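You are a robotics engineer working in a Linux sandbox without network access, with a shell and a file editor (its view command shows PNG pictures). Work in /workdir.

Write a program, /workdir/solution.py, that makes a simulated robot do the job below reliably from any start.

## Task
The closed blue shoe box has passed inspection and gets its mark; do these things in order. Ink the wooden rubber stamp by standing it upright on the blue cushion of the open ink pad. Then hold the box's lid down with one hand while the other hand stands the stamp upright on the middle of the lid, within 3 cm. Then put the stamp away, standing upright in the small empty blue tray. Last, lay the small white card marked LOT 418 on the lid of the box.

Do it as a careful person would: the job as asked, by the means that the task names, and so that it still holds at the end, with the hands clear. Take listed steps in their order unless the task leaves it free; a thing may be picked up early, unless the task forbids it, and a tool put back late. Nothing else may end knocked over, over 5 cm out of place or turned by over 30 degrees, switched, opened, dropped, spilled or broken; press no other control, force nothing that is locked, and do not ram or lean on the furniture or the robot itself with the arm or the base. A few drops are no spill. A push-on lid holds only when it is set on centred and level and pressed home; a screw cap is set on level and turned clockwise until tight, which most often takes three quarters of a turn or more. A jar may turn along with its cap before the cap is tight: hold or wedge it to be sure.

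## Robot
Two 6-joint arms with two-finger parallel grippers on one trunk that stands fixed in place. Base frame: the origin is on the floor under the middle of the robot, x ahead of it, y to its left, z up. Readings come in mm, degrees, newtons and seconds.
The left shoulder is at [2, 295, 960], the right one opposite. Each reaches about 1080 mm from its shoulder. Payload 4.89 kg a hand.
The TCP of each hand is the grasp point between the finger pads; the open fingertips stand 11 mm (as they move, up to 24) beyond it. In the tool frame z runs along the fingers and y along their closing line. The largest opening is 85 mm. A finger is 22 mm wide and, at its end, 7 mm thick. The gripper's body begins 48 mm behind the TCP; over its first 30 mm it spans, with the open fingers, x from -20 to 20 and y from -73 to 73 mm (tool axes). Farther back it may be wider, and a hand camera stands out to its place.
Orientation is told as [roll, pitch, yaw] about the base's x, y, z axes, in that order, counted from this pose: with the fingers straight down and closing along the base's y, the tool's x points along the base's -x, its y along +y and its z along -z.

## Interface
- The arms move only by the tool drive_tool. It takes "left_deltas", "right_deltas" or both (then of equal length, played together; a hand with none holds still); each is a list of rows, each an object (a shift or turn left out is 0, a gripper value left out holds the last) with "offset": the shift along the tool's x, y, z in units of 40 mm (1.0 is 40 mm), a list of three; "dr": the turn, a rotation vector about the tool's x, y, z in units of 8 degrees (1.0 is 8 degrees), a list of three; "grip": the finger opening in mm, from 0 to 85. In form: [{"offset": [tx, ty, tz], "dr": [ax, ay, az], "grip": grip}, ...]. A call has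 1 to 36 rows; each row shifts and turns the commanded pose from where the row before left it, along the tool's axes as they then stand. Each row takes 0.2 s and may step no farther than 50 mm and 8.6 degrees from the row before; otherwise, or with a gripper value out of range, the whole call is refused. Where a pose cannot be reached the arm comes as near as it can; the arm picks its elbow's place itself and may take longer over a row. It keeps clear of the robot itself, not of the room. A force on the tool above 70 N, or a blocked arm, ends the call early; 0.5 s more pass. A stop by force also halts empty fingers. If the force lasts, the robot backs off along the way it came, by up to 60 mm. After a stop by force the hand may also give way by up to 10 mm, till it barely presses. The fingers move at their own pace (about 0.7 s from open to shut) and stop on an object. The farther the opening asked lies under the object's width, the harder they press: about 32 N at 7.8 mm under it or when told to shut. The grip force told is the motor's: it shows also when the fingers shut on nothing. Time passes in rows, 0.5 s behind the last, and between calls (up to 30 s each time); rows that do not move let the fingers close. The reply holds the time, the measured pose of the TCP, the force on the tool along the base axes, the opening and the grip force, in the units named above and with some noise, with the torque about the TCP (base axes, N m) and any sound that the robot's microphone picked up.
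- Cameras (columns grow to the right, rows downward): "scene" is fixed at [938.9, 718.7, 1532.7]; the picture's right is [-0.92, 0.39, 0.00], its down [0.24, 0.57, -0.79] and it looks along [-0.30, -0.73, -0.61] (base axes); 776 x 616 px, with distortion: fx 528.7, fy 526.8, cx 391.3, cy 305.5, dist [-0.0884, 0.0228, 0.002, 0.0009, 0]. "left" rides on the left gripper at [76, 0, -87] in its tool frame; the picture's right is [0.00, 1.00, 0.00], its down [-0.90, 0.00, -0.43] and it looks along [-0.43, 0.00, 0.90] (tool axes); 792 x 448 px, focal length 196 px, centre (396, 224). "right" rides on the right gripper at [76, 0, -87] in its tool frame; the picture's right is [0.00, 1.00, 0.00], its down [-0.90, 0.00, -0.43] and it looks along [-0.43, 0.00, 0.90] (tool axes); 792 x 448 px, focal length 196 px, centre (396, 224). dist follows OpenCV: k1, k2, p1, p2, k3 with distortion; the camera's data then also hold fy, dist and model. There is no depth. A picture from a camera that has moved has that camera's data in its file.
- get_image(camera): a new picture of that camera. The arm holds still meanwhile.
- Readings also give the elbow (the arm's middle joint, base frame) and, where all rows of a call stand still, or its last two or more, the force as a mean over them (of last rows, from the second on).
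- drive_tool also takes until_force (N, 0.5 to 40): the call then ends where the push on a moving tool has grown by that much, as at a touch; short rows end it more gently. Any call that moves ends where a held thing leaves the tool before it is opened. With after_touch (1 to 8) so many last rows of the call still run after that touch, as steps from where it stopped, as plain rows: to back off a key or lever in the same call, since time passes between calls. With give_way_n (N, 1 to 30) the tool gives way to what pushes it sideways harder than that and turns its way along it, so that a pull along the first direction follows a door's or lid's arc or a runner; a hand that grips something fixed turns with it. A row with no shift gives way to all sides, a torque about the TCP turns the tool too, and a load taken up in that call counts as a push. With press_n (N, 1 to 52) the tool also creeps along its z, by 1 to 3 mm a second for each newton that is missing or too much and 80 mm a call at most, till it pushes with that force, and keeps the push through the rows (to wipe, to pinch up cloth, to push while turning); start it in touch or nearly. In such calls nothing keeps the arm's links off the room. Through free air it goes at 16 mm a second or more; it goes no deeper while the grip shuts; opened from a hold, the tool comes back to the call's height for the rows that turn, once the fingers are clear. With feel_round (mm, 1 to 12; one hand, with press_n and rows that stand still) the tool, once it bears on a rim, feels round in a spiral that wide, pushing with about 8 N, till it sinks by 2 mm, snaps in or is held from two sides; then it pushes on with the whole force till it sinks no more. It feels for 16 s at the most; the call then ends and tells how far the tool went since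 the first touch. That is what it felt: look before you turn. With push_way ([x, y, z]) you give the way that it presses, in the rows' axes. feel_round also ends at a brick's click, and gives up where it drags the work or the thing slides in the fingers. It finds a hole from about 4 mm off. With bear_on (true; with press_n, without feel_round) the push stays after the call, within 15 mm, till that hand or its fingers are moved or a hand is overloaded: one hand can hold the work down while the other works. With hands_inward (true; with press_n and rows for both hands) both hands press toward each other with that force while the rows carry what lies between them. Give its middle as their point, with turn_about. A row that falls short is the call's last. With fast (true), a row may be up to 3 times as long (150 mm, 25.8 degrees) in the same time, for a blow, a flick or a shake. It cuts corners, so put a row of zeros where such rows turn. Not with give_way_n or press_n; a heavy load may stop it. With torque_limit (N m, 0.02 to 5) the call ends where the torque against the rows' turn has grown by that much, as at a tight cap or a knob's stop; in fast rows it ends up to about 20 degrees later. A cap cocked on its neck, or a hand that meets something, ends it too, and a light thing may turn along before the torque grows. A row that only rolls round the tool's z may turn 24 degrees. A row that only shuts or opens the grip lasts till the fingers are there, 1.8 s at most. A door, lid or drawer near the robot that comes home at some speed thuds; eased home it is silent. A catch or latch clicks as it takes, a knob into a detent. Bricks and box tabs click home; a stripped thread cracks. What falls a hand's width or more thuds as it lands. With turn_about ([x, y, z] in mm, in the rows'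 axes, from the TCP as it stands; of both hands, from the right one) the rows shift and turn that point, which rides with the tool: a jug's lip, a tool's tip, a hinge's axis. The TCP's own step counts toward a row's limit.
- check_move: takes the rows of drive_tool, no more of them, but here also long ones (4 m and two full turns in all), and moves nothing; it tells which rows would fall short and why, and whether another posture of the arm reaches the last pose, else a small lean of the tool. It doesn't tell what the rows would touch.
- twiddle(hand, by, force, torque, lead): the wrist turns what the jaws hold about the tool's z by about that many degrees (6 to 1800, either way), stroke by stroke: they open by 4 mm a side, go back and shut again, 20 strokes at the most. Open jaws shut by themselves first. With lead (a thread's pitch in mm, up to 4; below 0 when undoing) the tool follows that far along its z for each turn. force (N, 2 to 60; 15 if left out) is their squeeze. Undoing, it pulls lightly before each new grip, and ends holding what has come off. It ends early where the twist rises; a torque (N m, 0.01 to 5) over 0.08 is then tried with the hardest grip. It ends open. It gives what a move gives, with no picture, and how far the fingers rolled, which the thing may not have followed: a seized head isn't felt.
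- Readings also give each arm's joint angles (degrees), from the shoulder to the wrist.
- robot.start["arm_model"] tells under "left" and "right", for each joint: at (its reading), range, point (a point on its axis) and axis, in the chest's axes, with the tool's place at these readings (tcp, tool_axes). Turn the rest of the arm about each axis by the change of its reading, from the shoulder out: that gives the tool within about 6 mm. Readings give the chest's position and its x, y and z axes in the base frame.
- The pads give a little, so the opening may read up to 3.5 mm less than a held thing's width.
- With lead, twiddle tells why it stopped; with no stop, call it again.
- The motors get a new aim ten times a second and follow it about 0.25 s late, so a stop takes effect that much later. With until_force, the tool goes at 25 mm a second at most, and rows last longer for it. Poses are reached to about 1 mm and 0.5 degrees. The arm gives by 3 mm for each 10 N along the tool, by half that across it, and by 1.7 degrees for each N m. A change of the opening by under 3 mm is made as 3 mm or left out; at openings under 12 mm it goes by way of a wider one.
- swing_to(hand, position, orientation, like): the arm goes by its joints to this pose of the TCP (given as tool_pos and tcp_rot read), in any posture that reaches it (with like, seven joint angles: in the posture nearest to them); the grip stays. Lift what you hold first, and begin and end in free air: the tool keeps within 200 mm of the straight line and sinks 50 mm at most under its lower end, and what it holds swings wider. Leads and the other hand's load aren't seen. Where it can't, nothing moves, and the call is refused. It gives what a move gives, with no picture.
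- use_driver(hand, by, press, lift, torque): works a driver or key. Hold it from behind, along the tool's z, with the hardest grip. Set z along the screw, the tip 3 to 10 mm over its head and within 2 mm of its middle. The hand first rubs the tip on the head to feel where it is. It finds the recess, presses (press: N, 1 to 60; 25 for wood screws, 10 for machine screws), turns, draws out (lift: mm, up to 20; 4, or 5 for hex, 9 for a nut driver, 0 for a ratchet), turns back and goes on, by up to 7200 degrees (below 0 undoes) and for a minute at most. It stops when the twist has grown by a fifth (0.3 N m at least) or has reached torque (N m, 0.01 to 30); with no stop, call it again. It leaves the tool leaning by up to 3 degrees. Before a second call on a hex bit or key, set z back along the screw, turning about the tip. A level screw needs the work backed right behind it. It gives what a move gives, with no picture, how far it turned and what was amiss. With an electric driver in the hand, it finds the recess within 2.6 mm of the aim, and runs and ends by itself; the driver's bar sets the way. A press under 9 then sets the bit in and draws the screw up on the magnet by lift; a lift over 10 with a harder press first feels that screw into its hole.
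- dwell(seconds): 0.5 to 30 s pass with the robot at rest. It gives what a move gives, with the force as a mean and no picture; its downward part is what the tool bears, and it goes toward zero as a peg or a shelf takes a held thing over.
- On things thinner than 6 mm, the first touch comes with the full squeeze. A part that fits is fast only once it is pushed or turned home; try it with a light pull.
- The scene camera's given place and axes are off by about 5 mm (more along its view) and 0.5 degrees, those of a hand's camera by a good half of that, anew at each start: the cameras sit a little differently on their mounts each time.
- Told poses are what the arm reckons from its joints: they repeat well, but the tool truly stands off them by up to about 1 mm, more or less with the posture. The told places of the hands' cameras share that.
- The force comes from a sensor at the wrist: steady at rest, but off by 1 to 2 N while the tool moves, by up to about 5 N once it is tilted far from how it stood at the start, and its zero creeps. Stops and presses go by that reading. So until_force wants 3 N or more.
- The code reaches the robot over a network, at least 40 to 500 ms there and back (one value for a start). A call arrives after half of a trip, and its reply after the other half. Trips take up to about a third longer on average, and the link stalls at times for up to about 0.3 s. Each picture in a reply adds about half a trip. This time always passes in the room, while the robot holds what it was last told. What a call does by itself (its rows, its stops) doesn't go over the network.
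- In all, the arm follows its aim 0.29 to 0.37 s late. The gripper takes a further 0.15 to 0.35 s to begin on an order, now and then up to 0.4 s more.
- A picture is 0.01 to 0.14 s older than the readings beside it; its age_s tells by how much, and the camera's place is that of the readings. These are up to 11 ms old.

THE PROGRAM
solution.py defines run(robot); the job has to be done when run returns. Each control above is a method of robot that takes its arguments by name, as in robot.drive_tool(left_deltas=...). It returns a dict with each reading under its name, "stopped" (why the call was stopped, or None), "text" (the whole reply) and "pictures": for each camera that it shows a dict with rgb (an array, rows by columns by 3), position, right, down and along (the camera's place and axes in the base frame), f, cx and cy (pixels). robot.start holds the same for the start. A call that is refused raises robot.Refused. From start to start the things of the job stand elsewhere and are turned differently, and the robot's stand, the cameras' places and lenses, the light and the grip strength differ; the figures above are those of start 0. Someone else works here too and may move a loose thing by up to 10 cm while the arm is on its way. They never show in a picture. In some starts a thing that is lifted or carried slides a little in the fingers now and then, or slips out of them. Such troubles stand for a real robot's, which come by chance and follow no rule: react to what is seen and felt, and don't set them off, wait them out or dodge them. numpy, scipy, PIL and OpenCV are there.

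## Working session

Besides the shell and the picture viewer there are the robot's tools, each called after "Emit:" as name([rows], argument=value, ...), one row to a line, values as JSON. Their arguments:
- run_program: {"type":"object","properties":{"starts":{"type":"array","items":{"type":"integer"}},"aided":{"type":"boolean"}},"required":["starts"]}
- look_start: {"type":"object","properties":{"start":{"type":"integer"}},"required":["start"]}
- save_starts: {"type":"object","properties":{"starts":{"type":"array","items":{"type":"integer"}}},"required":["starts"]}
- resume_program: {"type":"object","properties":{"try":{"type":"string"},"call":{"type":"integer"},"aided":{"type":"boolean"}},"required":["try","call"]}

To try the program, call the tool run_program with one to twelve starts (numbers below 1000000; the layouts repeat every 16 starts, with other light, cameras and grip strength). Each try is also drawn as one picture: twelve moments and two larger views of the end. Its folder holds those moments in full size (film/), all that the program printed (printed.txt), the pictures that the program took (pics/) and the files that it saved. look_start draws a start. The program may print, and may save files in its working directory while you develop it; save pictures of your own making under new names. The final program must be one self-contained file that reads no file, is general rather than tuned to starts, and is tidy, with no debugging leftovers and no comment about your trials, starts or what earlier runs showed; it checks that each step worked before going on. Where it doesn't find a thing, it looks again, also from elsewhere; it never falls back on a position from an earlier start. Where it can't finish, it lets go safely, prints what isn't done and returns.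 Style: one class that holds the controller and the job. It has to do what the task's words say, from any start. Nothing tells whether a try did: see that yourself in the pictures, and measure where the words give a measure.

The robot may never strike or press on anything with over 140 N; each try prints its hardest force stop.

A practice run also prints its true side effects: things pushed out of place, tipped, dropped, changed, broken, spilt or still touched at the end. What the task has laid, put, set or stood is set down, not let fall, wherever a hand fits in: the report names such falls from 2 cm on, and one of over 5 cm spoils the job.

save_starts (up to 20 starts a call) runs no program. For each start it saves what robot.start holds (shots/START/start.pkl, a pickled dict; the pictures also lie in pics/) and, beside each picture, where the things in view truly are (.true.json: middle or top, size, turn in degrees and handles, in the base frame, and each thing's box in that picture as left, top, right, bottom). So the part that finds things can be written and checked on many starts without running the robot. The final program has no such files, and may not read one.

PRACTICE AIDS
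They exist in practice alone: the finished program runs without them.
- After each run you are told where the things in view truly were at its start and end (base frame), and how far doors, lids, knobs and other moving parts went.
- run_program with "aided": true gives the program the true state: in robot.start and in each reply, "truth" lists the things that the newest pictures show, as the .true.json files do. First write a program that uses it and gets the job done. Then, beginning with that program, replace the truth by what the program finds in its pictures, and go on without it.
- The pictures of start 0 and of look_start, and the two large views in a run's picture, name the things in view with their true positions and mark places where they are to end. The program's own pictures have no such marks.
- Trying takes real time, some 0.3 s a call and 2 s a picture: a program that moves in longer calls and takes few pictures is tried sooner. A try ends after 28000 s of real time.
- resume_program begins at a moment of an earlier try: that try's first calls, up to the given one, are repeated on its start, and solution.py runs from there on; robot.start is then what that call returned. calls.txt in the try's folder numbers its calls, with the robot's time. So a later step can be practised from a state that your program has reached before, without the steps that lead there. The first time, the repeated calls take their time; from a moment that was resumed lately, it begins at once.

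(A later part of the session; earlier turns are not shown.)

```bash
cd /workdir; ls; wc -l dev/*.py; sed -n 1,420p dev/main.py
```

```text
dev
pics
runs
shots
solution.py
start0
   77 dev/base.py
   21 dev/e1.py
   41 dev/e2.py
   46 dev/kin.py
 1306 dev/main.py
    8 dev/mont.py
   35 dev/off.py
   43 dev/shape.py
   43 dev/tail.py
   26 dev/vis.py
 1646 total
"""Ink the stamp, stamp the shoe box, put the stamp away and lay the card on the lid.

Lengths are in mm, angles in degrees, forces in N. A pose is a 4 x 4 matrix in the base frame;
the pose of a thing is that of the middle of its underside.
"""
from itertools import product
from types import SimpleNamespace

import cv2
import numpy as np
from scipy.ndimage import map_coordinates
from scipy.optimize import minimize
from scipy.spatial.distance import cdist
from scipy.spatial.transform import Rotation

HANDS = ("left", "right")
OTHER = {"left": "right", "right": "left"}
SIDE = {"left": 1.0, "right": -1.0}
UP = np.array([0.0, 0.0, 1.0])
FINGERS_DOWN = np.diag([-1.0, 1.0, -1.0])
CAMERA = np.array([76.0, 0.0, -87.0])       # a hand camera's place in its tool frame
FREE_RAY = np.array([-0.22, 0.0, 0.975])    # its line of sight just past the fingertips
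TIP = 24.0                                  # shut fingertips beyond the TCP

COUNTER = 860.0
BOX = (309.0, 219.0, 130.0)
TRAY = (128.0, 198.0, 30.0)
CUSHION = (100.0, 62.0, 14.0)
CARD = (105.0, 74.0, 1.0)
PLATE = (240.0, 330.0, 52.0)                # the green top of the needle detector
BLOCK = (62.0, 30.0, 22.0)                  # the foot of the stamp
KNOB = np.array([0.0, 0.0, 62.0])
KNOB_RADIUS = 16.0
STANDING_HEIGHT = {"pad": CUSHION[2], "box": BOX[2], "tray": 3.0, "counter": 0.0}

MARGIN = 14.0                               # kept between a travelling arm and the things
ARM_GAP = 20.0                              # kept between the two arms on top of that
KNOB_OPENING = 62.0
TRIES = 8


def frame(place=(0.0, 0.0, 0.0), axes=np.eye(3)):
    pose = np.eye(4)
    pose[:3, :3], pose[:3, 3] = axes, place
    return pose


def turned(axis, degrees, place=(0.0, 0.0, 0.0)):
    return frame(place, Rotation.from_euler(axis, degrees, degrees=True).as_matrix())


def aimed(heading, lean, roll):
    """Tool leaning from straight down toward a heading; roll 0 has the camera underneath."""
    return turned("ZYZ", [heading, 180.0 - lean, roll])


def moved(pose, shift):
    return frame(shift) @ pose


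def apply(pose, points):
    return np.asarray(points) @ pose[:3, :3].T + pose[:3, 3]


def local(pose, points):
    return (np.asarray(points) - pose[:3, 3]) @ pose[:3, :3]


def apart(one, two):
    """Distance and angle between two poses."""
    cosine = (np.trace(one[:3, :3].T @ two[:3, :3]) - 1.0) / 2.0
    return np.linalg.norm(one[:3, 3] - two[:3, 3]), np.degrees(np.arccos(np.clip(cosine, -1, 1)))


def between(one, two, share):
    turn = Rotation.from_matrix(one[:3, :3].T @ two[:3, :3]).as_rotvec()
    return frame(one[:3, 3] + share * (two[:3, 3] - one[:3, 3]),
                 one[:3, :3] @ Rotation.from_rotvec(share * turn).as_matrix())


def yaw_of(pose):
    return np.degrees(np.arctan2(pose[1, 0], pose[0, 0]))


def outline(size, height, per_side=6):
    """Points round a level rectangle, side by side."""
    corners = np.array([[1, 1], [-1, 1], [-1, -1], [1, -1], [1, 1]]) * size[:2] / 2.0
    flat = np.vstack([np.linspace(a, b, per_side, endpoint=False)
                      for a, b in zip(corners, corners[1:])])
    return np.column_stack([flat, np.full(len(flat), height)])


def ring(radius, height):
    angles = np.linspace(0.0, 2.0 * np.pi, 12, endpoint=False)
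    return np.column_stack([radius * np.cos(angles), radius * np.sin(angles), np.full(12, height)])


# What is looked for: its colour, and its shape as convex clouds of points.
LOOKS = {
    "box": ("blue", [np.vstack([outline((301, 211), 0), outline(BOX, 94), outline(BOX, BOX[2])])]),
    "tray": ("blue", [np.vstack([outline(TRAY, 0), outline(TRAY, TRAY[2])])]),
    "pad": ("blue", [outline(CUSHION, CUSHION[2])]),
    "detector": ("green", [outline(PLATE, PLATE[2])]),
    "stamp": ("wood", [
        np.vstack([outline(BLOCK, 3, 2), outline(BLOCK, BLOCK[2], 2)]),
        np.vstack([ring(8, BLOCK[2]), ring(7, 42)]),
        np.vstack([ring(7, 38)] + [ring(KNOB_RADIUS * np.cos(a), KNOB[2] + KNOB_RADIUS * np.sin(a))
                                   for a in np.radians([-30, 0, 25, 50, 75])])]),
}
# The ways in which the stamp can rest on a level top: upright, on a side, on an end.
STAMP_RESTS = (frame(), turned("x", 90, (0, 39, 15.5)), turned("y", 108, (-39, 0, 35)))
STAMP_BALLS = np.array([(x, 0, 12, 15) for x in (-20, 0, 20)] + [(0, 0, 36, 9), (*KNOB, KNOB_RADIUS)])
CARD_BALLS = np.column_stack([outline(CARD, 0.5, 3), np.full(12, 0.5)])


class StampJob:
    """Controller of both arms, and the job that they do."""

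    def __init__(self, robot):
        self.robot = robot
        self.readings = dict(robot.start)
        self.things = {}                        # name: pose, for all that has been found
        self.counter = None                     # on the counter's front edge, x pointing inward
        self.load = dict.fromkeys(HANDS)        # name and pose in the tool frame of what is held
        self.holder = None                      # the hand that is pressing on the lid
        self.read_arm_model()

    # ------------------------------------------------------------------ the job

    def run(self):
        steps = [("inking the stamp", lambda: self.stand_stamp("pad")),
                 ("stamping the lid", lambda: self.stand_stamp("box")),
                 ("putting the stamp away", lambda: self.stand_stamp("tray")),
                 ("laying the card on the lid", self.lay_card)]
        while steps and self.persist(*steps[0]):
            print("done:", steps.pop(0)[0])
        for hand in HANDS:
            self.persist(f"clearing the {hand} hand", lambda: self.clear_away(hand), tries=2)
        if steps:
            print("not done:", ", ".join(name for name, _ in steps))

    def persist(self, name, step, tries=TRIES):
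        """Repeat a step until it goes through. Each step starts from what is seen and felt."""
        for _ in range(tries):
            try:
                step()
                return True
            except (RuntimeError, self.robot.Refused) as trouble:
                print(f"{name}: {trouble}")
        return False

    def clear_away(self, hand):
        self.empty_hands()
        self.release_lid()
        self.park(hand)

    def empty_hands(self):
        """Set down whatever an unfinished move has left in a hand."""
        for hand in HANDS:
            if self.holds(hand, "stamp"):
                self.carry_stamp(hand, "counter")
            elif self.holds(hand, "card"):
                self.put_card_down(hand, "counter")

    # ------------------------------------------------------------------ the stamp

    def stand_stamp(self, station):
        """Stand the stamp on a station, by way of another one where one grip won't reach."""
        self.empty_hands()
        for _ in range(4):
            self.survey("box", "tray", "pad", "stamp")
            if station != "box" and self.station_of_stamp() != "box":
                self.release_lid()
            hand, grip, target = self.plan_transfer(station)
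            self.transfer(hand, grip, target)
            if target == station:
                return
        raise RuntimeError("the stamp does not get within reach of its place")

    def plan_transfer(self, station):
        """Choose the hand, its grip on the knob and the station to go to next."""
        here = self.station_of_stamp()
        for target in (station, "pad", "counter"):
            if target != station and target == here == "pad":
                continue
            plans = [(*plan, hand) for hand in HANDS if hand != self.holder
                     for plan in [self.best_grip(hand, target)] if plan]
            if plans:
                _, grip, hand = min(plans, key=lambda plan: plan[0])
                return hand, grip, target
        self.release_lid()
        self.things.pop("stamp")
        raise RuntimeError("no grip on the stamp is in reach")

    def best_grip(self, hand, target):
        """The cheapest free grip from which the stamp can be stood on the target, and its cost."""
        stamp = self.things["stamp"]
        grips = np.array([self.knob_grip(aimed(*angles)) for angles
                          in product(range(-180, 180, 10), range(10, 60, 5), (0, 180))])
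        joints = self.solve(hand, grips, 1)
        costs = (self.strain(joints) + self.strain(self.solve(hand, frame(25 * UP) @ grips, 1))
                 + 60.0 * np.hypot(grips[:, 0, 2], grips[:, 1, 2]) + 25.0 * (grips[:, 2, 0] < 0)
                 + 0.05 * np.abs(joints - self.joints(hand)).sum(axis=1))
        best = None
        for index in self.cheapest(costs):
            grip, start = grips[index], joints[index]
            if best and costs[index] >= best[0]:
                break
            reach_in = [grip, grip @ frame(-35 * UP), grip @ frame(-70 * UP)]
            if self.gap(hand, reach_in, KNOB_OPENING, ("stamp", "other arm" * (not self.holder))) < 3:
                continue
            if self.ball_gap(self.hand_balls(grip, 2 * KNOB_RADIUS), stamp, STAMP_BALLS[:3]) < 2:
                continue
            limit = best[0] - costs[index] if best else np.inf
            placing = self.best_placing(hand, np.linalg.inv(grip) @ stamp, start, target, limit)
            if placing:
                best = costs[index] + placing[0], grip
        return best

    def knob_grip(self, attitude):
        """Tool pose with the knob between the pads and the fingertips off the ground."""
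        knob = apply(self.things["stamp"], KNOB)
        axis = attitude[:3, 2]
        lowest = knob[2] + 22.0 * axis[2] - 11.0 * abs(attitude[2, 0])
        short = max(0.0, self.ground(knob) + 4.0 - lowest)
        return moved(attitude, knob + short * axis / axis[2])

    def stamp_places(self, target):
        """Upright poses that the stamp may take on a target, with a cost for each."""
        if target == "counter":
            spots = self.free_spots(50.0)
        else:
            slack = {"pad": (0,), "box": (0, 8, 14), "tray": (0, 15)}[target]
            spots = [(moved(self.things[target], (-off * np.cos(a), -off * np.sin(a), 0)), 2.0 * off)
                     for off in slack for a in np.radians((-40, 0, 40) if off else (0,))]
        yaws = [(yaw, abs(skew)) for skew in (0, -6, 6) for yaw in (skew, 180 + skew)]
        if target != "pad":
            yaws = [(yaw, 0.0) for yaw in range(0, 360, 8)]
        turns = np.array([turned("z", yaw, STANDING_HEIGHT[target] * UP) for yaw, _ in yaws])
        return (np.concatenate([spot @ turns for spot, _ in spots]),
                np.concatenate([cost + np.array([skew for _, skew in yaws]) for _, cost in spots]))

    def best_placing(self, hand, in_hand, joints_before, target, limit=np.inf):
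        """The cheapest free tool pose that stands the held stamp on the target, and its cost."""
        key = (target, *(pose.tobytes() for pose in self.things.values()))
        if getattr(self, "places_key", None) != key:
            self.places_key, self.places = key, self.stamp_places(target)
        places, costs = self.places
        tools = places @ np.linalg.inv(in_hand)
        lift = frame(self.hover_height(target) * UP)
        joints = self.solve(hand, lift @ tools, 1)
        roll = np.abs(joints[:, 5] - joints_before[5])
        costs = (costs + self.strain(joints) + self.strain(self.solve(hand, tools, 1))
                 + np.where(roll < 185, 0.1 * roll, np.inf))
        for index in self.cheapest(costs)[:12]:
            if costs[index] >= limit:
                break
            tool = tools[index]
            if self.gap(hand, [tool, lift @ tool, tool @ frame(-70 * UP)], KNOB_OPENING,
                        ("stamp", "other arm" * (not self.holder))) > 8:
                return costs[index], tool
        return None

    @staticmethod
    def hover_height(target):
        return TRAY[2] + 14.0 if target == "tray" else 24.0

    def transfer(self, hand, grip, target):
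        if self.holder is None:
            self.park(OTHER[hand])
        self.pick_stamp(hand, grip, target)
        if target != "box":
            self.release_lid()
        self.carry_stamp(hand, target)

    def pick_stamp(self, hand, grip, target):
        """Close in on the knob by sight, grip it and lift the stamp."""
        planned = self.things["stamp"]
        self.travel(hand, grip @ frame(-70 * UP), KNOB_OPENING)
        for stand_off in (70.0, 0.0):
            self.confirm(hand, "stamp", planned, 25.0 if stand_off else 6.0)
            if stand_off:
                planned = self.things["stamp"]
                grip = self.knob_grip(frame(axes=grip[:3, :3]))
                if target == "box" and self.holder is None:
                    self.hold_lid(OTHER[hand], grip)
                    self.confirm(hand, "stamp", planned, 6.0)
                self.glide(hand, grip @ frame(-40 * UP))
                self.glide(hand, grip, step=12)
        self.set_fingers(hand, 0)
        if abs(self.opening(hand) - 2 * KNOB_RADIUS) > 6:
            self.let_go(hand)
            self.things.pop("stamp")
            raise RuntimeError("the fingers did not close on the knob")
        self.load[hand] = "stamp", np.linalg.inv(self.pose(hand)) @ self.things.pop("stamp")
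        self.glide(hand, self.raised(hand, self.pose(hand), 25.0), step=10)

    def carry_stamp(self, hand, target):
        """Stand the held stamp on the target, press it, let it go and see that it stands."""
        for _ in range(3):
            self.survey("box", "tray", "pad")
            station = self.things.get(target)
            placing = self.best_placing(hand, self.load[hand][1], self.joints(hand), target)
            if placing is None:
                raise RuntimeError(f"the {target} is out of reach in this grip")
            self.travel(hand, moved(placing[1], self.hover_height(target) * UP))
            if not self.unmoved(hand, target, station):
                continue
            self.touch_down(hand, placing[1], 16.0)
            if self.unmoved(hand, target, station):
                break
            self.glide(hand, moved(placing[1], self.hover_height(target) * UP), step=10)
        else:
            raise RuntimeError(f"the {target} does not stay where it was seen")
        if target in ("pad", "box"):
            self.press(hand, 6.0, [self.pose(hand)] * 5)
            self.glide(hand, moved(self.pose(hand), 1.5 * UP))
        standing = self.pose(hand) @ self.load[hand][1]
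        ground = COUNTER + STANDING_HEIGHT[target]
        self.things["stamp"] = turned("z", yaw_of(standing), (*standing[:2, 3], ground))
        self.let_go(hand)
        self.look(hand)
        self.survey("stamp")
        if self.station_of_stamp() != target and target != "counter":
            raise RuntimeError(f"the stamp is not standing on the {target}")
        if target == "box" and not self.lid_is_held():
            self.release_lid()
            raise RuntimeError("the lid was not held down")

    def let_go(self, hand):
        self.load[hand] = None
        self.set_fingers(hand, KNOB_OPENING)
        self.glide(hand, self.pose(hand) @ frame(-70 * UP), step=15)

    def station_of_stamp(self):
        """The station on which the stamp stands properly, if any."""
        stamp = self.things["stamp"]
        if stamp[2, 2] < np.cos(np.radians(10)):
            return None
        foot = apply(stamp, outline(BLOCK, 0, 1))
        for name, size in (("pad", np.add(CUSHION, 3)), ("tray", TRAY)):
            if np.all(np.abs(local(self.things[name], foot))[:, :2] < np.divide(size[:2], 2)):
                return name
        return "box" if np.hypot(*local(self.things["box"], stamp[:3, 3])[:2]) < 24 else None

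    # ------------------------------------------------------------------ holding the lid

    def hold_lid(self, hand, grip):
        """Press on the lid with shut fingers, out of the way of the hand that will stamp."""
        stamper = OTHER[hand]
        in_hand = np.linalg.inv(grip) @ self.things["stamp"]
        placing = self.best_placing(stamper, in_hand, self.joints(stamper), "box")
        if placing is None:
            raise RuntimeError("the lid is out of reach in this grip")
        stamping = [between(moved(grip, 160 * UP), moved(placing[1], 25 * UP), share)
                    for share in (0.0, 0.5, 0.75, 1.0)] + [placing[1], grip]
        joints = self.solve(stamper, np.array(stamping), 1)
        keep_off = np.vstack([self.balls(stamper, pose, q, KNOB_OPENING)
                              for pose, q in zip(stamping, joints) if np.isfinite(q).all()])
        box = self.things["box"]
        spots = apply(box, outline(np.subtract(BOX, 64), BOX[2], 4))
        tools, costs = self.fingertip_poses(hand, spots, range(0, 55, 10))
        choices = []
        for index in self.cheapest(costs)[:600]:
            tool = tools[index]
            balls = self.balls(hand, tool, self.solve(hand, tool, 1), 0.0)
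            room = self.ball_gap(balls, frame(), keep_off)
            if room > ARM_GAP + MARGIN:
                choices.append((costs[index] - 0.5 * min(room, 90.0), index))
        for _, index in sorted(choices):
            tool = tools[index]
            if self.gap(hand, [moved(tool, 15 * UP), moved(tool, 50 * UP)], 0.0) > 8:
                break
        else:
            raise RuntimeError("no place for the hand on the lid")
        self.travel(hand, moved(tool, 50 * UP), 0.0)
        self.confirm(hand, "box", box, 10.0)
        self.touch_down(hand, tool, 8.0)
        self.free_force = self.force(hand)
        self.holder = hand
        self.press(hand, 8.0, [self.pose(hand)] * 6, bear_on=True)
        if not self.lid_is_held():
            self.release_lid()
            raise RuntimeError("the hand does not bear on the lid")

    def lid_is_held(self):
        if self.holder is None:
            return False
        self.note(self.robot.dwell(seconds=0.6))
        return self.force(self.holder)[2] - self.free_force[2] > 3.0

    def release_lid(self):
        hand, self.holder = self.holder, None
        if hand:
            self.glide(hand, moved(self.pose(hand), 50 * UP), step=15)
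            self.park(hand)

    def fingertip_poses(self, hand, spots, leans):
        """Tool poses with the shut fingertips on any of the spots, and their costs."""
        attitudes = [aimed(*angles) for angles in product(range(-180, 180, 15), leans, (0, 180))
                     if angles[1] or angles[2]]
        tools = np.array([moved(tool, spot - apply(tool, (-11 * np.sign(round(tool[2, 0], 3)), 0, TIP)))
                          for spot in spots for tool in attitudes])
        joints = self.solve(hand, frame(50 * UP) @ tools, 1)
        return tools, (self.strain(joints) + self.strain(self.solve(hand, tools, 1))
                       + 60.0 * np.hypot(tools[:, 0, 2], tools[:, 1, 2])
                       + 0.05 * np.abs(joints - self.joints(hand)).sum(axis=1))

    # ------------------------------------------------------------------ the card

    def lay_card(self):
        self.empty_hands()
        self.release_lid()
        for _ in range(5):
            self.survey("box", "tray", "pad")
            self.find_card()
            if self.card_is_on_lid():
                return
            pinch = self.plan_pinch(self.things["card"])
            if pinch is None:
```

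```bash
cd /workdir; sed -n 420,870p dev/main.py
```

```text
            if pinch is None:
                self.slide_card()
            else:
                self.pinch_card("right", pinch)
                self.put_card_down("right", "box")
        raise RuntimeError("the card is not on the lid yet")

    def card_is_on_lid(self):
        corners = local(self.things["box"], apply(self.things["card"], outline(CARD, 0, 1)))
        return corners[:, 2].min() > BOX[2] - 5 and np.all(np.abs(corners[:, :2]) < np.divide(BOX[:2], 2))

    def overhang(self, card):
        """How far the card sticks out over the counter's edge, in line with its middle."""
        outward = np.abs(self.counter[:3, 0] @ card[:3, :2]) + 1e-6
        return np.min(np.divide(CARD[:2], 2) / outward) - local(self.counter, card[:3, 3])[0]

    def plan_pinch(self, card):
        """A free pose of the level right hand with its pads above and below the overhang."""
        if card[2, 3] > COUNTER + 5 or self.overhang(card) < 19:
            return None
        along = local(self.counter, card[:3, 3])[1]
        tools = np.array([self.counter @ frame((-3 - 11 * abs(np.sin(np.radians(heading))), along, 1.5))
                          @ aimed(heading, 90, roll) @ frame(-TIP * UP)
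                          for heading, roll in product(range(-10, 35, 5), (90, -90))])
        costs = (self.strain(self.solve("right", tools, -1)) + 60.0 * np.abs(tools[:, :3, 2] @ self.counter[:3, 1])
                 + 10.0 * (tools[:, 1, 0] < 0))
        for index in self.cheapest(costs):
            tool = tools[index]
            way = [tool @ frame(-70 * UP), tool, moved(tool, 30 * UP), moved(tool, 90 * UP)]
            if self.gap("right", way, 30.0, ("counter", "other arm"), -1) > 10:
                return tool
        return None

    def plan_slide(self):
        """Hand, tool pose on the card, and the next shift that brings the card over the edge."""
        card = self.things["card"]
        depth, along, _ = local(self.counter, card[:3, 3])
        goal_depth = np.clip(self.overhang(card) + depth - 34.0, 13.0, 24.0)
        spot = card[:3, 3] + 7.0 * self.counter[:3, 0] + CARD[2] * UP
        poses = {hand: self.fingertip_poses(hand, [spot], range(0, 45, 10)) for hand in HANDS}
        sideways = sorted(range(-300, 301, 20), key=abs)
        ends = [self.counter[:3, :3] @ (goal_depth - depth, side, 0) for side in sideways]
        ends = [end for end in ends if self.plan_pinch(moved(card, end)) is not None]
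        ways = [[end] for end in ends] + [[(end @ self.counter[:3, 1]) * self.counter[:3, 1], end] for end in ends]
        rim = np.column_stack([outline(CARD, 5.0), np.zeros(24)])
        for spare, way, hand in product((8.0, -3.0), ways, HANDS):
            stops = [np.zeros(3), *way]
            shifts = np.vstack([np.linspace(a, b, 7)[1:] for a, b in zip(stops, stops[1:])])
            swept = np.vstack([self.placed(moved(card, shift), rim) for shift in shifts])
            now = self.room_gap(self.placed(card, rim), ("counter",))
            if self.room_gap(swept, ("counter",)) < min(spare, now - 1):
                continue
            tools, costs = poses[hand]
            for index in self.cheapest(costs)[:60]:
                tool = tools[index]
                path = [moved(tool, shift) for shift in (0 * UP, 50 * UP, *shifts[1::2], way[-1] + 50 * UP)]
                if self.gap(hand, path, 0.0, ("counter", "other arm")) > 10:
                    return hand, tool, way[0]
        raise RuntimeError("no free way for the card to the counter's edge")

    def slide_card(self):
        """Draw the card over the counter's edge with one hand while the other one watches."""
        hand, tool, shift = self.plan_slide()
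        card, watcher = self.things["card"], OTHER[hand]
        way = [tool, moved(tool, shift), moved(tool, 50 * UP)]
        keep_off = np.vstack([self.balls(hand, pose, self.solve(hand, pose, 1), 0.0) for pose in way])
        self.park(watcher)
        self.travel(hand, moved(tool, 50 * UP), 0.0)
        self.find_card([watcher], keep_off)
        if apart(card, self.things["card"])[0] > 12:
            return
        self.touch_down(hand, tool, 6.0)
        self.find_card([watcher], keep_off)
        drift = self.things["card"][:3, 3] - card[:3, 3]
        if np.linalg.norm(drift) < 12:
            start = self.pose(hand)
            end = moved(start, shift - drift * (1, 1, 0))
            self.press(hand, 5.0, [start] * 3 + self.straight(start, end, 9.0) + [end])
            self.things["card"] = moved(self.things["card"], end[:3, 3] - start[:3, 3])
        self.glide(hand, moved(self.pose(hand), 50 * UP), step=15)

    def pinch_card(self, hand, tool):
        """Take the overhanging card by its faces, lift it and see that it came along."""
        card, watcher = self.things["card"], OTHER[hand]
        lifted = moved(tool, 35.0 * self.counter[:3, 0] + 85.0 * UP)
        way = [tool @ frame(-70 * UP), tool, lifted, moved(tool, 200 * UP)]
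        keep_off = np.vstack([self.balls(hand, pose, self.solve(hand, pose, -1), 30.0) for pose in way])
        self.park(watcher)
        self.travel(hand, way[0], 30.0, flip=-1)
        self.find_card([watcher], keep_off)
        tool = self.plan_pinch(self.things["card"])
        if tool is None or apart(tool, way[1])[0] > 12 or apart(tool, way[1])[1] > 12:
            raise RuntimeError("the card has moved")
        self.glide(hand, tool @ frame(-45 * UP))
        self.feel(hand, tool @ frame(6 * UP))
        self.glide(hand, moved(self.pose(hand) @ frame(-3 * UP), (tool[2, 3] - self.pose(hand)[2, 3]) * UP))
        self.set_fingers(hand, 0)
        self.load[hand] = "card", np.linalg.inv(self.pose(hand)) @ self.things.pop("card")
        self.glide(hand, moved(self.pose(hand), 8.0 * UP))
        self.glide(hand, moved(self.pose(hand), 14.0 * self.counter[:3, 0] + 16.0 * UP), step=10)
        self.glide(hand, moved(tool, 35.0 * self.counter[:3, 0] + 85.0 * UP), step=15)
        self.check_held_card(hand, watcher)

    def check_held_card(self, hand, watcher):
        expected = self.pose(hand) @ self.load[hand][1]
        for _ in self.viewpoints([watcher], expected[:3, 3], (30, 55)):
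            card = self.match_card(self.snap(watcher), expected, 30.0)
            if card is not None:
                self.load[hand] = "card", np.linalg.inv(self.pose(hand)) @ card
                return
        self.load[hand] = None
        self.set_fingers(hand, 30.0)
        raise RuntimeError("the card is not in the fingers")

    def put_card_down(self, hand, target):
        """Rest the card's far edge on the target, then lower its near edge and slip out."""
        in_hand = self.load[hand][1]
        if self.pose(OTHER[hand])[0, 3] > 450:
            self.park(OTHER[hand])
        for _ in range(3):
            self.survey("box")
            station = self.things.get(target)
            tool, slipped = self.plan_laying(hand, in_hand, target)
            self.travel(hand, moved(tool, 18 * UP), flip=-1)
            if self.unmoved(hand, target, station):
                break
        else:
            raise RuntimeError(f"the {target} does not stay where it was seen")
        self.feel(hand, tool)
        card = self.pose(hand) @ in_hand
        self.load[hand] = None
        self.set_fingers(hand, 12.0)
        path = self.straight(self.pose(hand), slipped, 5.0, 2.0)
        self.follow(hand, path, np.linspace(15.0, 36.0, len(path)))
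        back = -slipped[:3, 2] * (1, 1, 0) / np.hypot(*slipped[:2, 2])
        self.glide(hand, moved(slipped, 45.0 * back), step=8)
        self.glide(hand, moved(slipped, 75.0 * back + 60.0 * UP), step=15)
        self.things["card"] = turned("z", yaw_of(card), (*card[:2, 3], COUNTER + STANDING_HEIGHT[target]))

    def plan_laying(self, hand, in_hand, target):
        """Tool poses with the card's far edge on the target, and with the lower fingertip on it."""
        ground = COUNTER + STANDING_HEIGHT[target]
        spots = self.free_spots(80.0) if target == "counter" else [(self.things[target], 0.0)]
        roll = 90.0 * np.sign(self.pose(hand)[:3, 1] @ aimed(0, 90, 90)[:3, 1])
        plans = []
        for (spot, cost), heading, dip in product(spots, range(-20, 65, 10), (26, 29, 32, 36)):
            attitude = aimed(heading, 90 - dip, roll)
            corners = apply(attitude @ in_hand, outline(CARD, 0, 1))
            tool = moved(attitude, np.append(spot[:2, 3] - corners[:, :2].mean(axis=0),
                                             ground + 2.0 - corners[:, 2].min()))
            steep = aimed(heading, 45, roll)
            tip = apply(tool, TIP * UP) - 16.0 * aimed(heading, 90, roll)[:3, 2]
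            tip[2] = ground + 4.0
            slipped = moved(steep, tip - apply(steep, (0, -25.0 * np.sign(steep[2, 1]), TIP - 2)))
            strain = self.strain(self.solve(hand, np.array([tool, slipped]), -1)).sum()
            plans.append((cost + strain + 3.0 * dip + 0.2 * abs(heading), tool, slipped))
        for index in self.cheapest(np.array([plan[0] for plan in plans])):
            _, tool, slipped = plans[index]
            if min(self.gap(hand, [tool], 12.0, ("other arm", "load"), -1),
                   self.gap(hand, [moved(slipped, 2 * UP)], 36.0, ("other arm", "load"), -1)) > 3:
                return tool, slipped
        raise RuntimeError(f"no way to lay the card on the {target}")

    # ------------------------------------------------------------------ finding things

    def survey(self, *names):
        """Make sure that these things are known, looking from further places until they are."""
        def missing():
            return [name for name in names if name not in self.things]

        if self.counter is None:
            for hand in HANDS:
                self.counter = self.find_edge(self.snap(hand))
                if self.counter is not None:
                    break
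            else:
                raise RuntimeError("the counter's edge is not seen")
        for camera in HANDS if missing() and self.things else ():
            self.look(camera)
            if not missing():
                return
        for place, slant in self.search_places(missing()):
            for hand in self.viewpoints(self.free_hands(place), place, slant, 430.0, 1):
                self.look(hand)
            if not missing():
                return
        if missing():
            raise RuntimeError("not found: " + ", ".join(missing()))

    def search_places(self, names):
        """Places to look at: the middle of the counter, hints of the scene camera, then all along."""
        if not names:
            return
        yield apply(self.counter, (200, 100, 0)), (0, 25)
        scene = self.snap("scene")
        for name in names:
            hint = None if name in self.things else self.search(scene, name)
            if hint is not None:
                yield hint[:3, 3], (0, 25)
        for slant, depth, along in product(((0, 25), (25, 45)), (150, 350), (-250, 300, 0, -500)):
            yield apply(self.counter, (depth, along, 0)), slant

    def free_hands(self, place):
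        """The hands that may be moved for a look, the nearer one first."""
        hands = HANDS if place[1] > -100 else HANDS[::-1]
        return [hand for hand in hands if hand != self.holder and not self.load[hand]]

    def viewpoints(self, hands, place, slant, distance=330.0, count=4, keep_off=None):
        """Bring a hand camera to different places with a free view of a place; yields the hand."""
        attitudes = np.array([aimed(*angles) for angles
                              in product(range(-180, 180, 15), range(0, 70, 10), (0, 180))])
        rays = attitudes[:, :3, :3] @ FREE_RAY
        slants = np.degrees(np.arccos(-rays[:, 2]))
        tools = attitudes.copy()
        tools[:, :3, 3] = place - distance * rays - attitudes[:, :3, :3] @ CAMERA
        for hand in hands:
            joints = self.solve(hand, tools, 1)
            costs = (self.strain(joints) + 0.1 * np.abs(joints - self.joints(hand)).sum(axis=1)
                     + 0.5 * np.abs(slants - np.mean(slant)) + 20.0 * (tools[:, 2, 0] < 0) * (hand == "left"))
            costs[(slants < slant[0]) | (slants > slant[1])] = np.inf
            used = []
            for index in self.cheapest(costs):
                tool, ray = tools[index], rays[index]
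                if len(used) == count:
                    break
                if any(ray @ earlier > np.cos(np.radians(22)) for earlier in used):
                    continue
                sight = np.column_stack([place - np.linspace(70, distance, 8)[:, None] * ray, np.full(8, 15.0)])
                if self.gap(hand, [tool], 85.0) < 25 or min(
                        self.room_gap(sight, ("counter",)),
                        self.ball_gap(sight, frame(), self.current_balls(OTHER[hand]))) < 0:
                    continue
                if keep_off is not None and self.ball_gap(
                        self.balls(hand, tool, joints[index], 85.0), frame(), keep_off) < ARM_GAP + 25:
                    continue
                used.append(ray)
                if self.flip(hand) < 0:
                    self.park(hand)
                path = self.route(hand, tool, 1)
                if path is not None:
                    self.follow(hand, path)
                    yield hand

    def look(self, hand):
        """Take a picture and bring all that it shows up to date; returns the names of those."""
        view = self.snap(hand)
        shown = []
        for name in LOOKS:
            if any(load and load[0] == name for load in self.load.values()):
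                continue
            if name in self.things:
                if name == "detector" or np.linalg.norm(self.things[name][:3, 3] - view.place) > 650:
                    continue
                fit = self.fit(view, name, self.things[name], pull=1.0)
                if fit.seen < 0.2:
                    continue
                if fit.match > 0.72:
                    self.things[name] = fit.pose
                    shown.append(name)
                    continue
            pose = self.search(view, name)
            if pose is not None:
                self.things[name] = pose
                shown.append(name)
            elif name in self.things and fit.seen > 0.5 and fit.match < 0.45:
                del self.things[name]
        return shown

    def unmoved(self, hand, name, pose):
        """Look whether a station is still where it was."""
        if name == "counter":
            return True
        if name not in self.look(hand):
            self.look(OTHER[hand])
        return name in self.things and self.displacement(name, pose) < 7.0

    def confirm(self, hand, name, pose, slack):
        """Give the attempt up unless a thing is seen where it was."""
        if name not in self.look(hand):
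            self.things.pop(name, None)
        if name not in self.things or self.displacement(name, pose) > slack:
            raise RuntimeError(f"the {name} is not where it was seen")

    def displacement(self, name, pose):
        """How far a thing now is from an earlier pose, counting a turn by its outline."""
        points = np.vstack(LOOKS[name][1])
        return np.linalg.norm(apply(pose, points) - apply(self.things[name], points), axis=1).mean()

    def search(self, view, name):
        """Fit a thing to each patch of its colour in a picture; the best good pose, or None."""
        colour, parts = LOOKS[name]
        middle = np.vstack(parts).mean(axis=0)
        patches = (view.colours[colour] > 0.5) & ~self.claimed(view, name)
        count, _, stats, centres = cv2.connectedComponentsWithStats(
            cv2.morphologyEx(patches.astype(np.uint8), cv2.MORPH_OPEN, np.ones((3, 3))))
        rests = STAMP_RESTS if name == "stamp" else [frame()]
        heights = sorted(STANDING_HEIGHT.values()) if name == "stamp" else [0.0]
        fits = []
        for index, rest, height in product(range(1, count), rests, heights):
            centre = apply(rest, middle)
            place = self.on_plane(view, centres[index], COUNTER + height + centre[2])
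            depth, along, _ = local(self.counter, place)
            if not (-30 < depth < 560 and abs(along) < 900):
                continue
            if name == "stamp" and self.ground(place) != COUNTER + height:
                continue
            guesses = [turned("z", yaw, place) @ moved(rest, -centre)
                       for yaw in range(0, 180 if rest[2, 2] > 0.9 else 360, 30)]
            area = sum(cv2.contourArea(cv2.convexHull(np.float32(self.project(view, apply(guesses[0], part)))))
                       for part in parts)
            if 0.25 < stats[index, cv2.CC_STAT_AREA] / max(area, 1.0) < 4.0:
                rough = [self.fit(view, name, guess, effort=25) for guess in guesses]
                fits += [self.fit(view, name, fit.pose) for fit in sorted(rough, key=lambda f: -f.match)[:2]]
        fits = [fit for fit in fits if fit.match > 0.74 and fit.seen > 0.55]
        return max(fits, key=lambda fit: fit.match + 0.04 * fit.pose[2, 2]).pose if fits else None

    def claimed(self, view, name):
        """The pixels that belong to the larger blue things."""
        mask = np.zeros(view.depth.shape, np.uint8)
        for other in {"tray": ("box",), "pad": ("box", "tray")}.get(name, ()):
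            if other in self.things:
                self.draw(mask, view.matrix, other, self.things[other])
        return cv2.dilate(mask, np.ones((7, 7))) > 0

    def fit(self, view, name, guess, pull=0.0, effort=160):
        """Shift and turn a thing on its ground until its silhouette covers its colour best.

        pull holds it to the guess in directions that the picture leaves open. The result tells
        the pose, how well the silhouette matches and what share of it is in sight.
        """
        colour, parts = LOOKS[name]
        points = np.vstack(parts)
        middle, radius = apply(guess, points.mean(axis=0)), np.ptp(points, axis=0).max() / 2.0
        pixels = self.project(view, apply(guess, points))
        size = np.array(view.depth.shape[::-1])
        within = np.all((pixels >= 0) & (pixels < size), axis=1)
        if within.mean() < 0.2:
            return SimpleNamespace(pose=guess, match=0.0, seen=0.0)
        span = np.ptp(np.clip(pixels, 0, size), axis=0).max()
        low = np.maximum(pixels.min(axis=0) - 0.4 * span, 0)
        high = np.minimum(pixels.max(axis=0) + 0.4 * span, size)
        zoom = 180.0 / (high - low).max()
        crop = np.array([[zoom, 0, -zoom * low[0]], [0, zoom, -zoom * low[1]], [0, 0, 1]])
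        extent = tuple(int(value) + 1 for value in zoom * (high - low))
        matrix = crop @ view.matrix

        def cut(image):
            return cv2.warpAffine(image.astype(np.float32), crop[:2], extent, borderMode=cv2.BORDER_REPLICATE)

        distance = np.linalg.norm(apply(guess, points) - view.place, axis=1).max()
        hidden = (view.arms < distance) | self.claimed(view, name)
        if name != "box":
            hidden |= view.depth < distance - 2.0 * radius
        if name != "stamp":
            hidden |= view.stamp
        coloured, visible = cut(view.colours[colour]), 1.0 - cut(hidden)
        if name == "stamp":
            visible = np.maximum(visible, coloured)
        evidence = (2.0 * coloured - 1.0) * visible

        def pose_at(values):
            angle = values[2] / radius
            cos, sin = np.cos(angle), np.sin(angle)
            turn = np.array([[cos, -sin, 0], [sin, cos, 0], [0, 0, 1]])
            return frame(middle - turn @ middle + (values[0], values[1], 0), turn) @ guess

        def silhouette(values):
            return self.draw(np.zeros(extent[::-1], np.uint8), matrix, name, pose_at(values))

        area = max(1.0, silhouette(np.zeros(3)).sum())

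        def cost(values):
            return (-cv2.sumElems(evidence * silhouette(values))[0] / area
                    + 0.03 * pull * np.linalg.norm(values) / radius)

        best = minimize(cost, np.zeros(3), method="Nelder-Mead", options={
            "initial_simplex": np.vstack([np.zeros(3), 0.2 * radius * np.eye(3)]),
            "maxfev": effort, "xatol": 0.2, "fatol": 1e-3}).x
        inside = silhouette(best)
        around = cv2.dilate(inside, np.ones((15, 15))) - inside
        shown = (visible * inside).sum()
        match = (coloured * visible * inside).sum() / (shown + (coloured * visible * around).sum() + 1.0)
        return SimpleNamespace(pose=pose_at(best), match=match, seen=within.mean() * shown / max(1, inside.sum()))

    @staticmethod
    def draw(mask, matrix, name, pose):
        for part in LOOKS[name][1]:
            rays = apply(pose, part) @ matrix[:, :3].T + matrix[:, 3]
            rays = rays[rays[:, 2] > 15.0]
            if len(rays) > 2:
                cv2.fillConvexPoly(mask, cv2.convexHull(np.int32(16 * rays[:, :2] / rays[:, 2:])), 1, shift=4)
        return mask

    def find_edge(self, view, near=None):
        """The counter's front edge: the long step from the dark floor or front to the light top."""
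        if near is None:
            base, depths, yaws, half = frame((650, 0, COUNTER)), np.arange(-200, 200.0), np.arange(-10, 10.1, 0.5), 450
        else:
            base, depths, yaws, half = moved(self.counter, near * self.counter[:3, 1]), np.arange(-14, 14, 0.5), [0], 200
        gap = 5.0 if near is None else 3.0
        grid = np.array(list(product(depths, np.linspace(-half, half, 61), [0.0]))).reshape(len(depths), -1, 3)
        best = 0.2, None
        for yaw in yaws:
            line = base @ turned("z", yaw)
            inner, outer = (self.sample(view, view.light, apply(moved(line, sign * gap * line[:3, 0]), grid))
                            for sign in (1, -1))
            steps = np.clip(inner - outer, 0, 1.5)
            scores = np.nansum(steps, axis=1) / np.maximum(np.isfinite(steps).sum(axis=1), 20)
            if scores.max() > best[0]:
                peak = np.maximum(scores - 0.75 * scores.max(), 0) * (np.abs(depths - depths[scores.argmax()]) < 2 * gap)
                best = scores.max(), line @ frame((peak @ depths / peak.sum(), -(near or 0.0), 0))
        return best[1]

    def find_card(self, hands=None, keep_off=None):
        """Find the card, and the counter's edge beside it, from a slant that keeps the glare off."""
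        def seen_by(hand):
            view = self.snap(hand)
            card = self.match_card(view, self.things["card"], 130.0) if "card" in self.things else None
            if card is None:
                card = self.search_card(view)
            if card is None:
                return False
            self.things["card"] = card
            edge = self.find_edge(view, local(self.counter, card[:3, 3])[1])
            near = np.linalg.norm(card[:3, 3] - view.place) < 480
            if edge is not None and near:
                self.counter = edge
            return near and (edge is not None or card[2, 3] > COUNTER + 5)

        if any(seen_by(hand) for hand in hands or HANDS):
            return
        if "card" not in self.things:
            hint = self.search_card(self.snap("scene"))
            if hint is not None:
                self.things["card"] = hint
        places = [apply(self.counter, (depth, along, 0)) for depth, along in product((80, 280), (50, 300, -200))]
        for place in [self.things["card"][:3, 3]] if "card" in self.things else places:
            for hand in self.viewpoints(hands or self.free_hands(place), place, (35, 55), keep_off=keep_off):
                if seen_by(hand):
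                    return
        self.things.pop("card", None)
        raise RuntimeError("the card is not seen")

    def search_card(self, view):
        card = self.match_card(view, self.counter @ frame((150, 50, 0)), 450.0)
        if card is None and "box" in self.things:
            card = self.match_card(view, self.things["box"] @ frame(BOX[2] * UP), 190.0)
        return card

    def match_card(self, view, plane, reach):
        """A rectangle of the card's size, lighter than all round it, within reach on a plane."""
```

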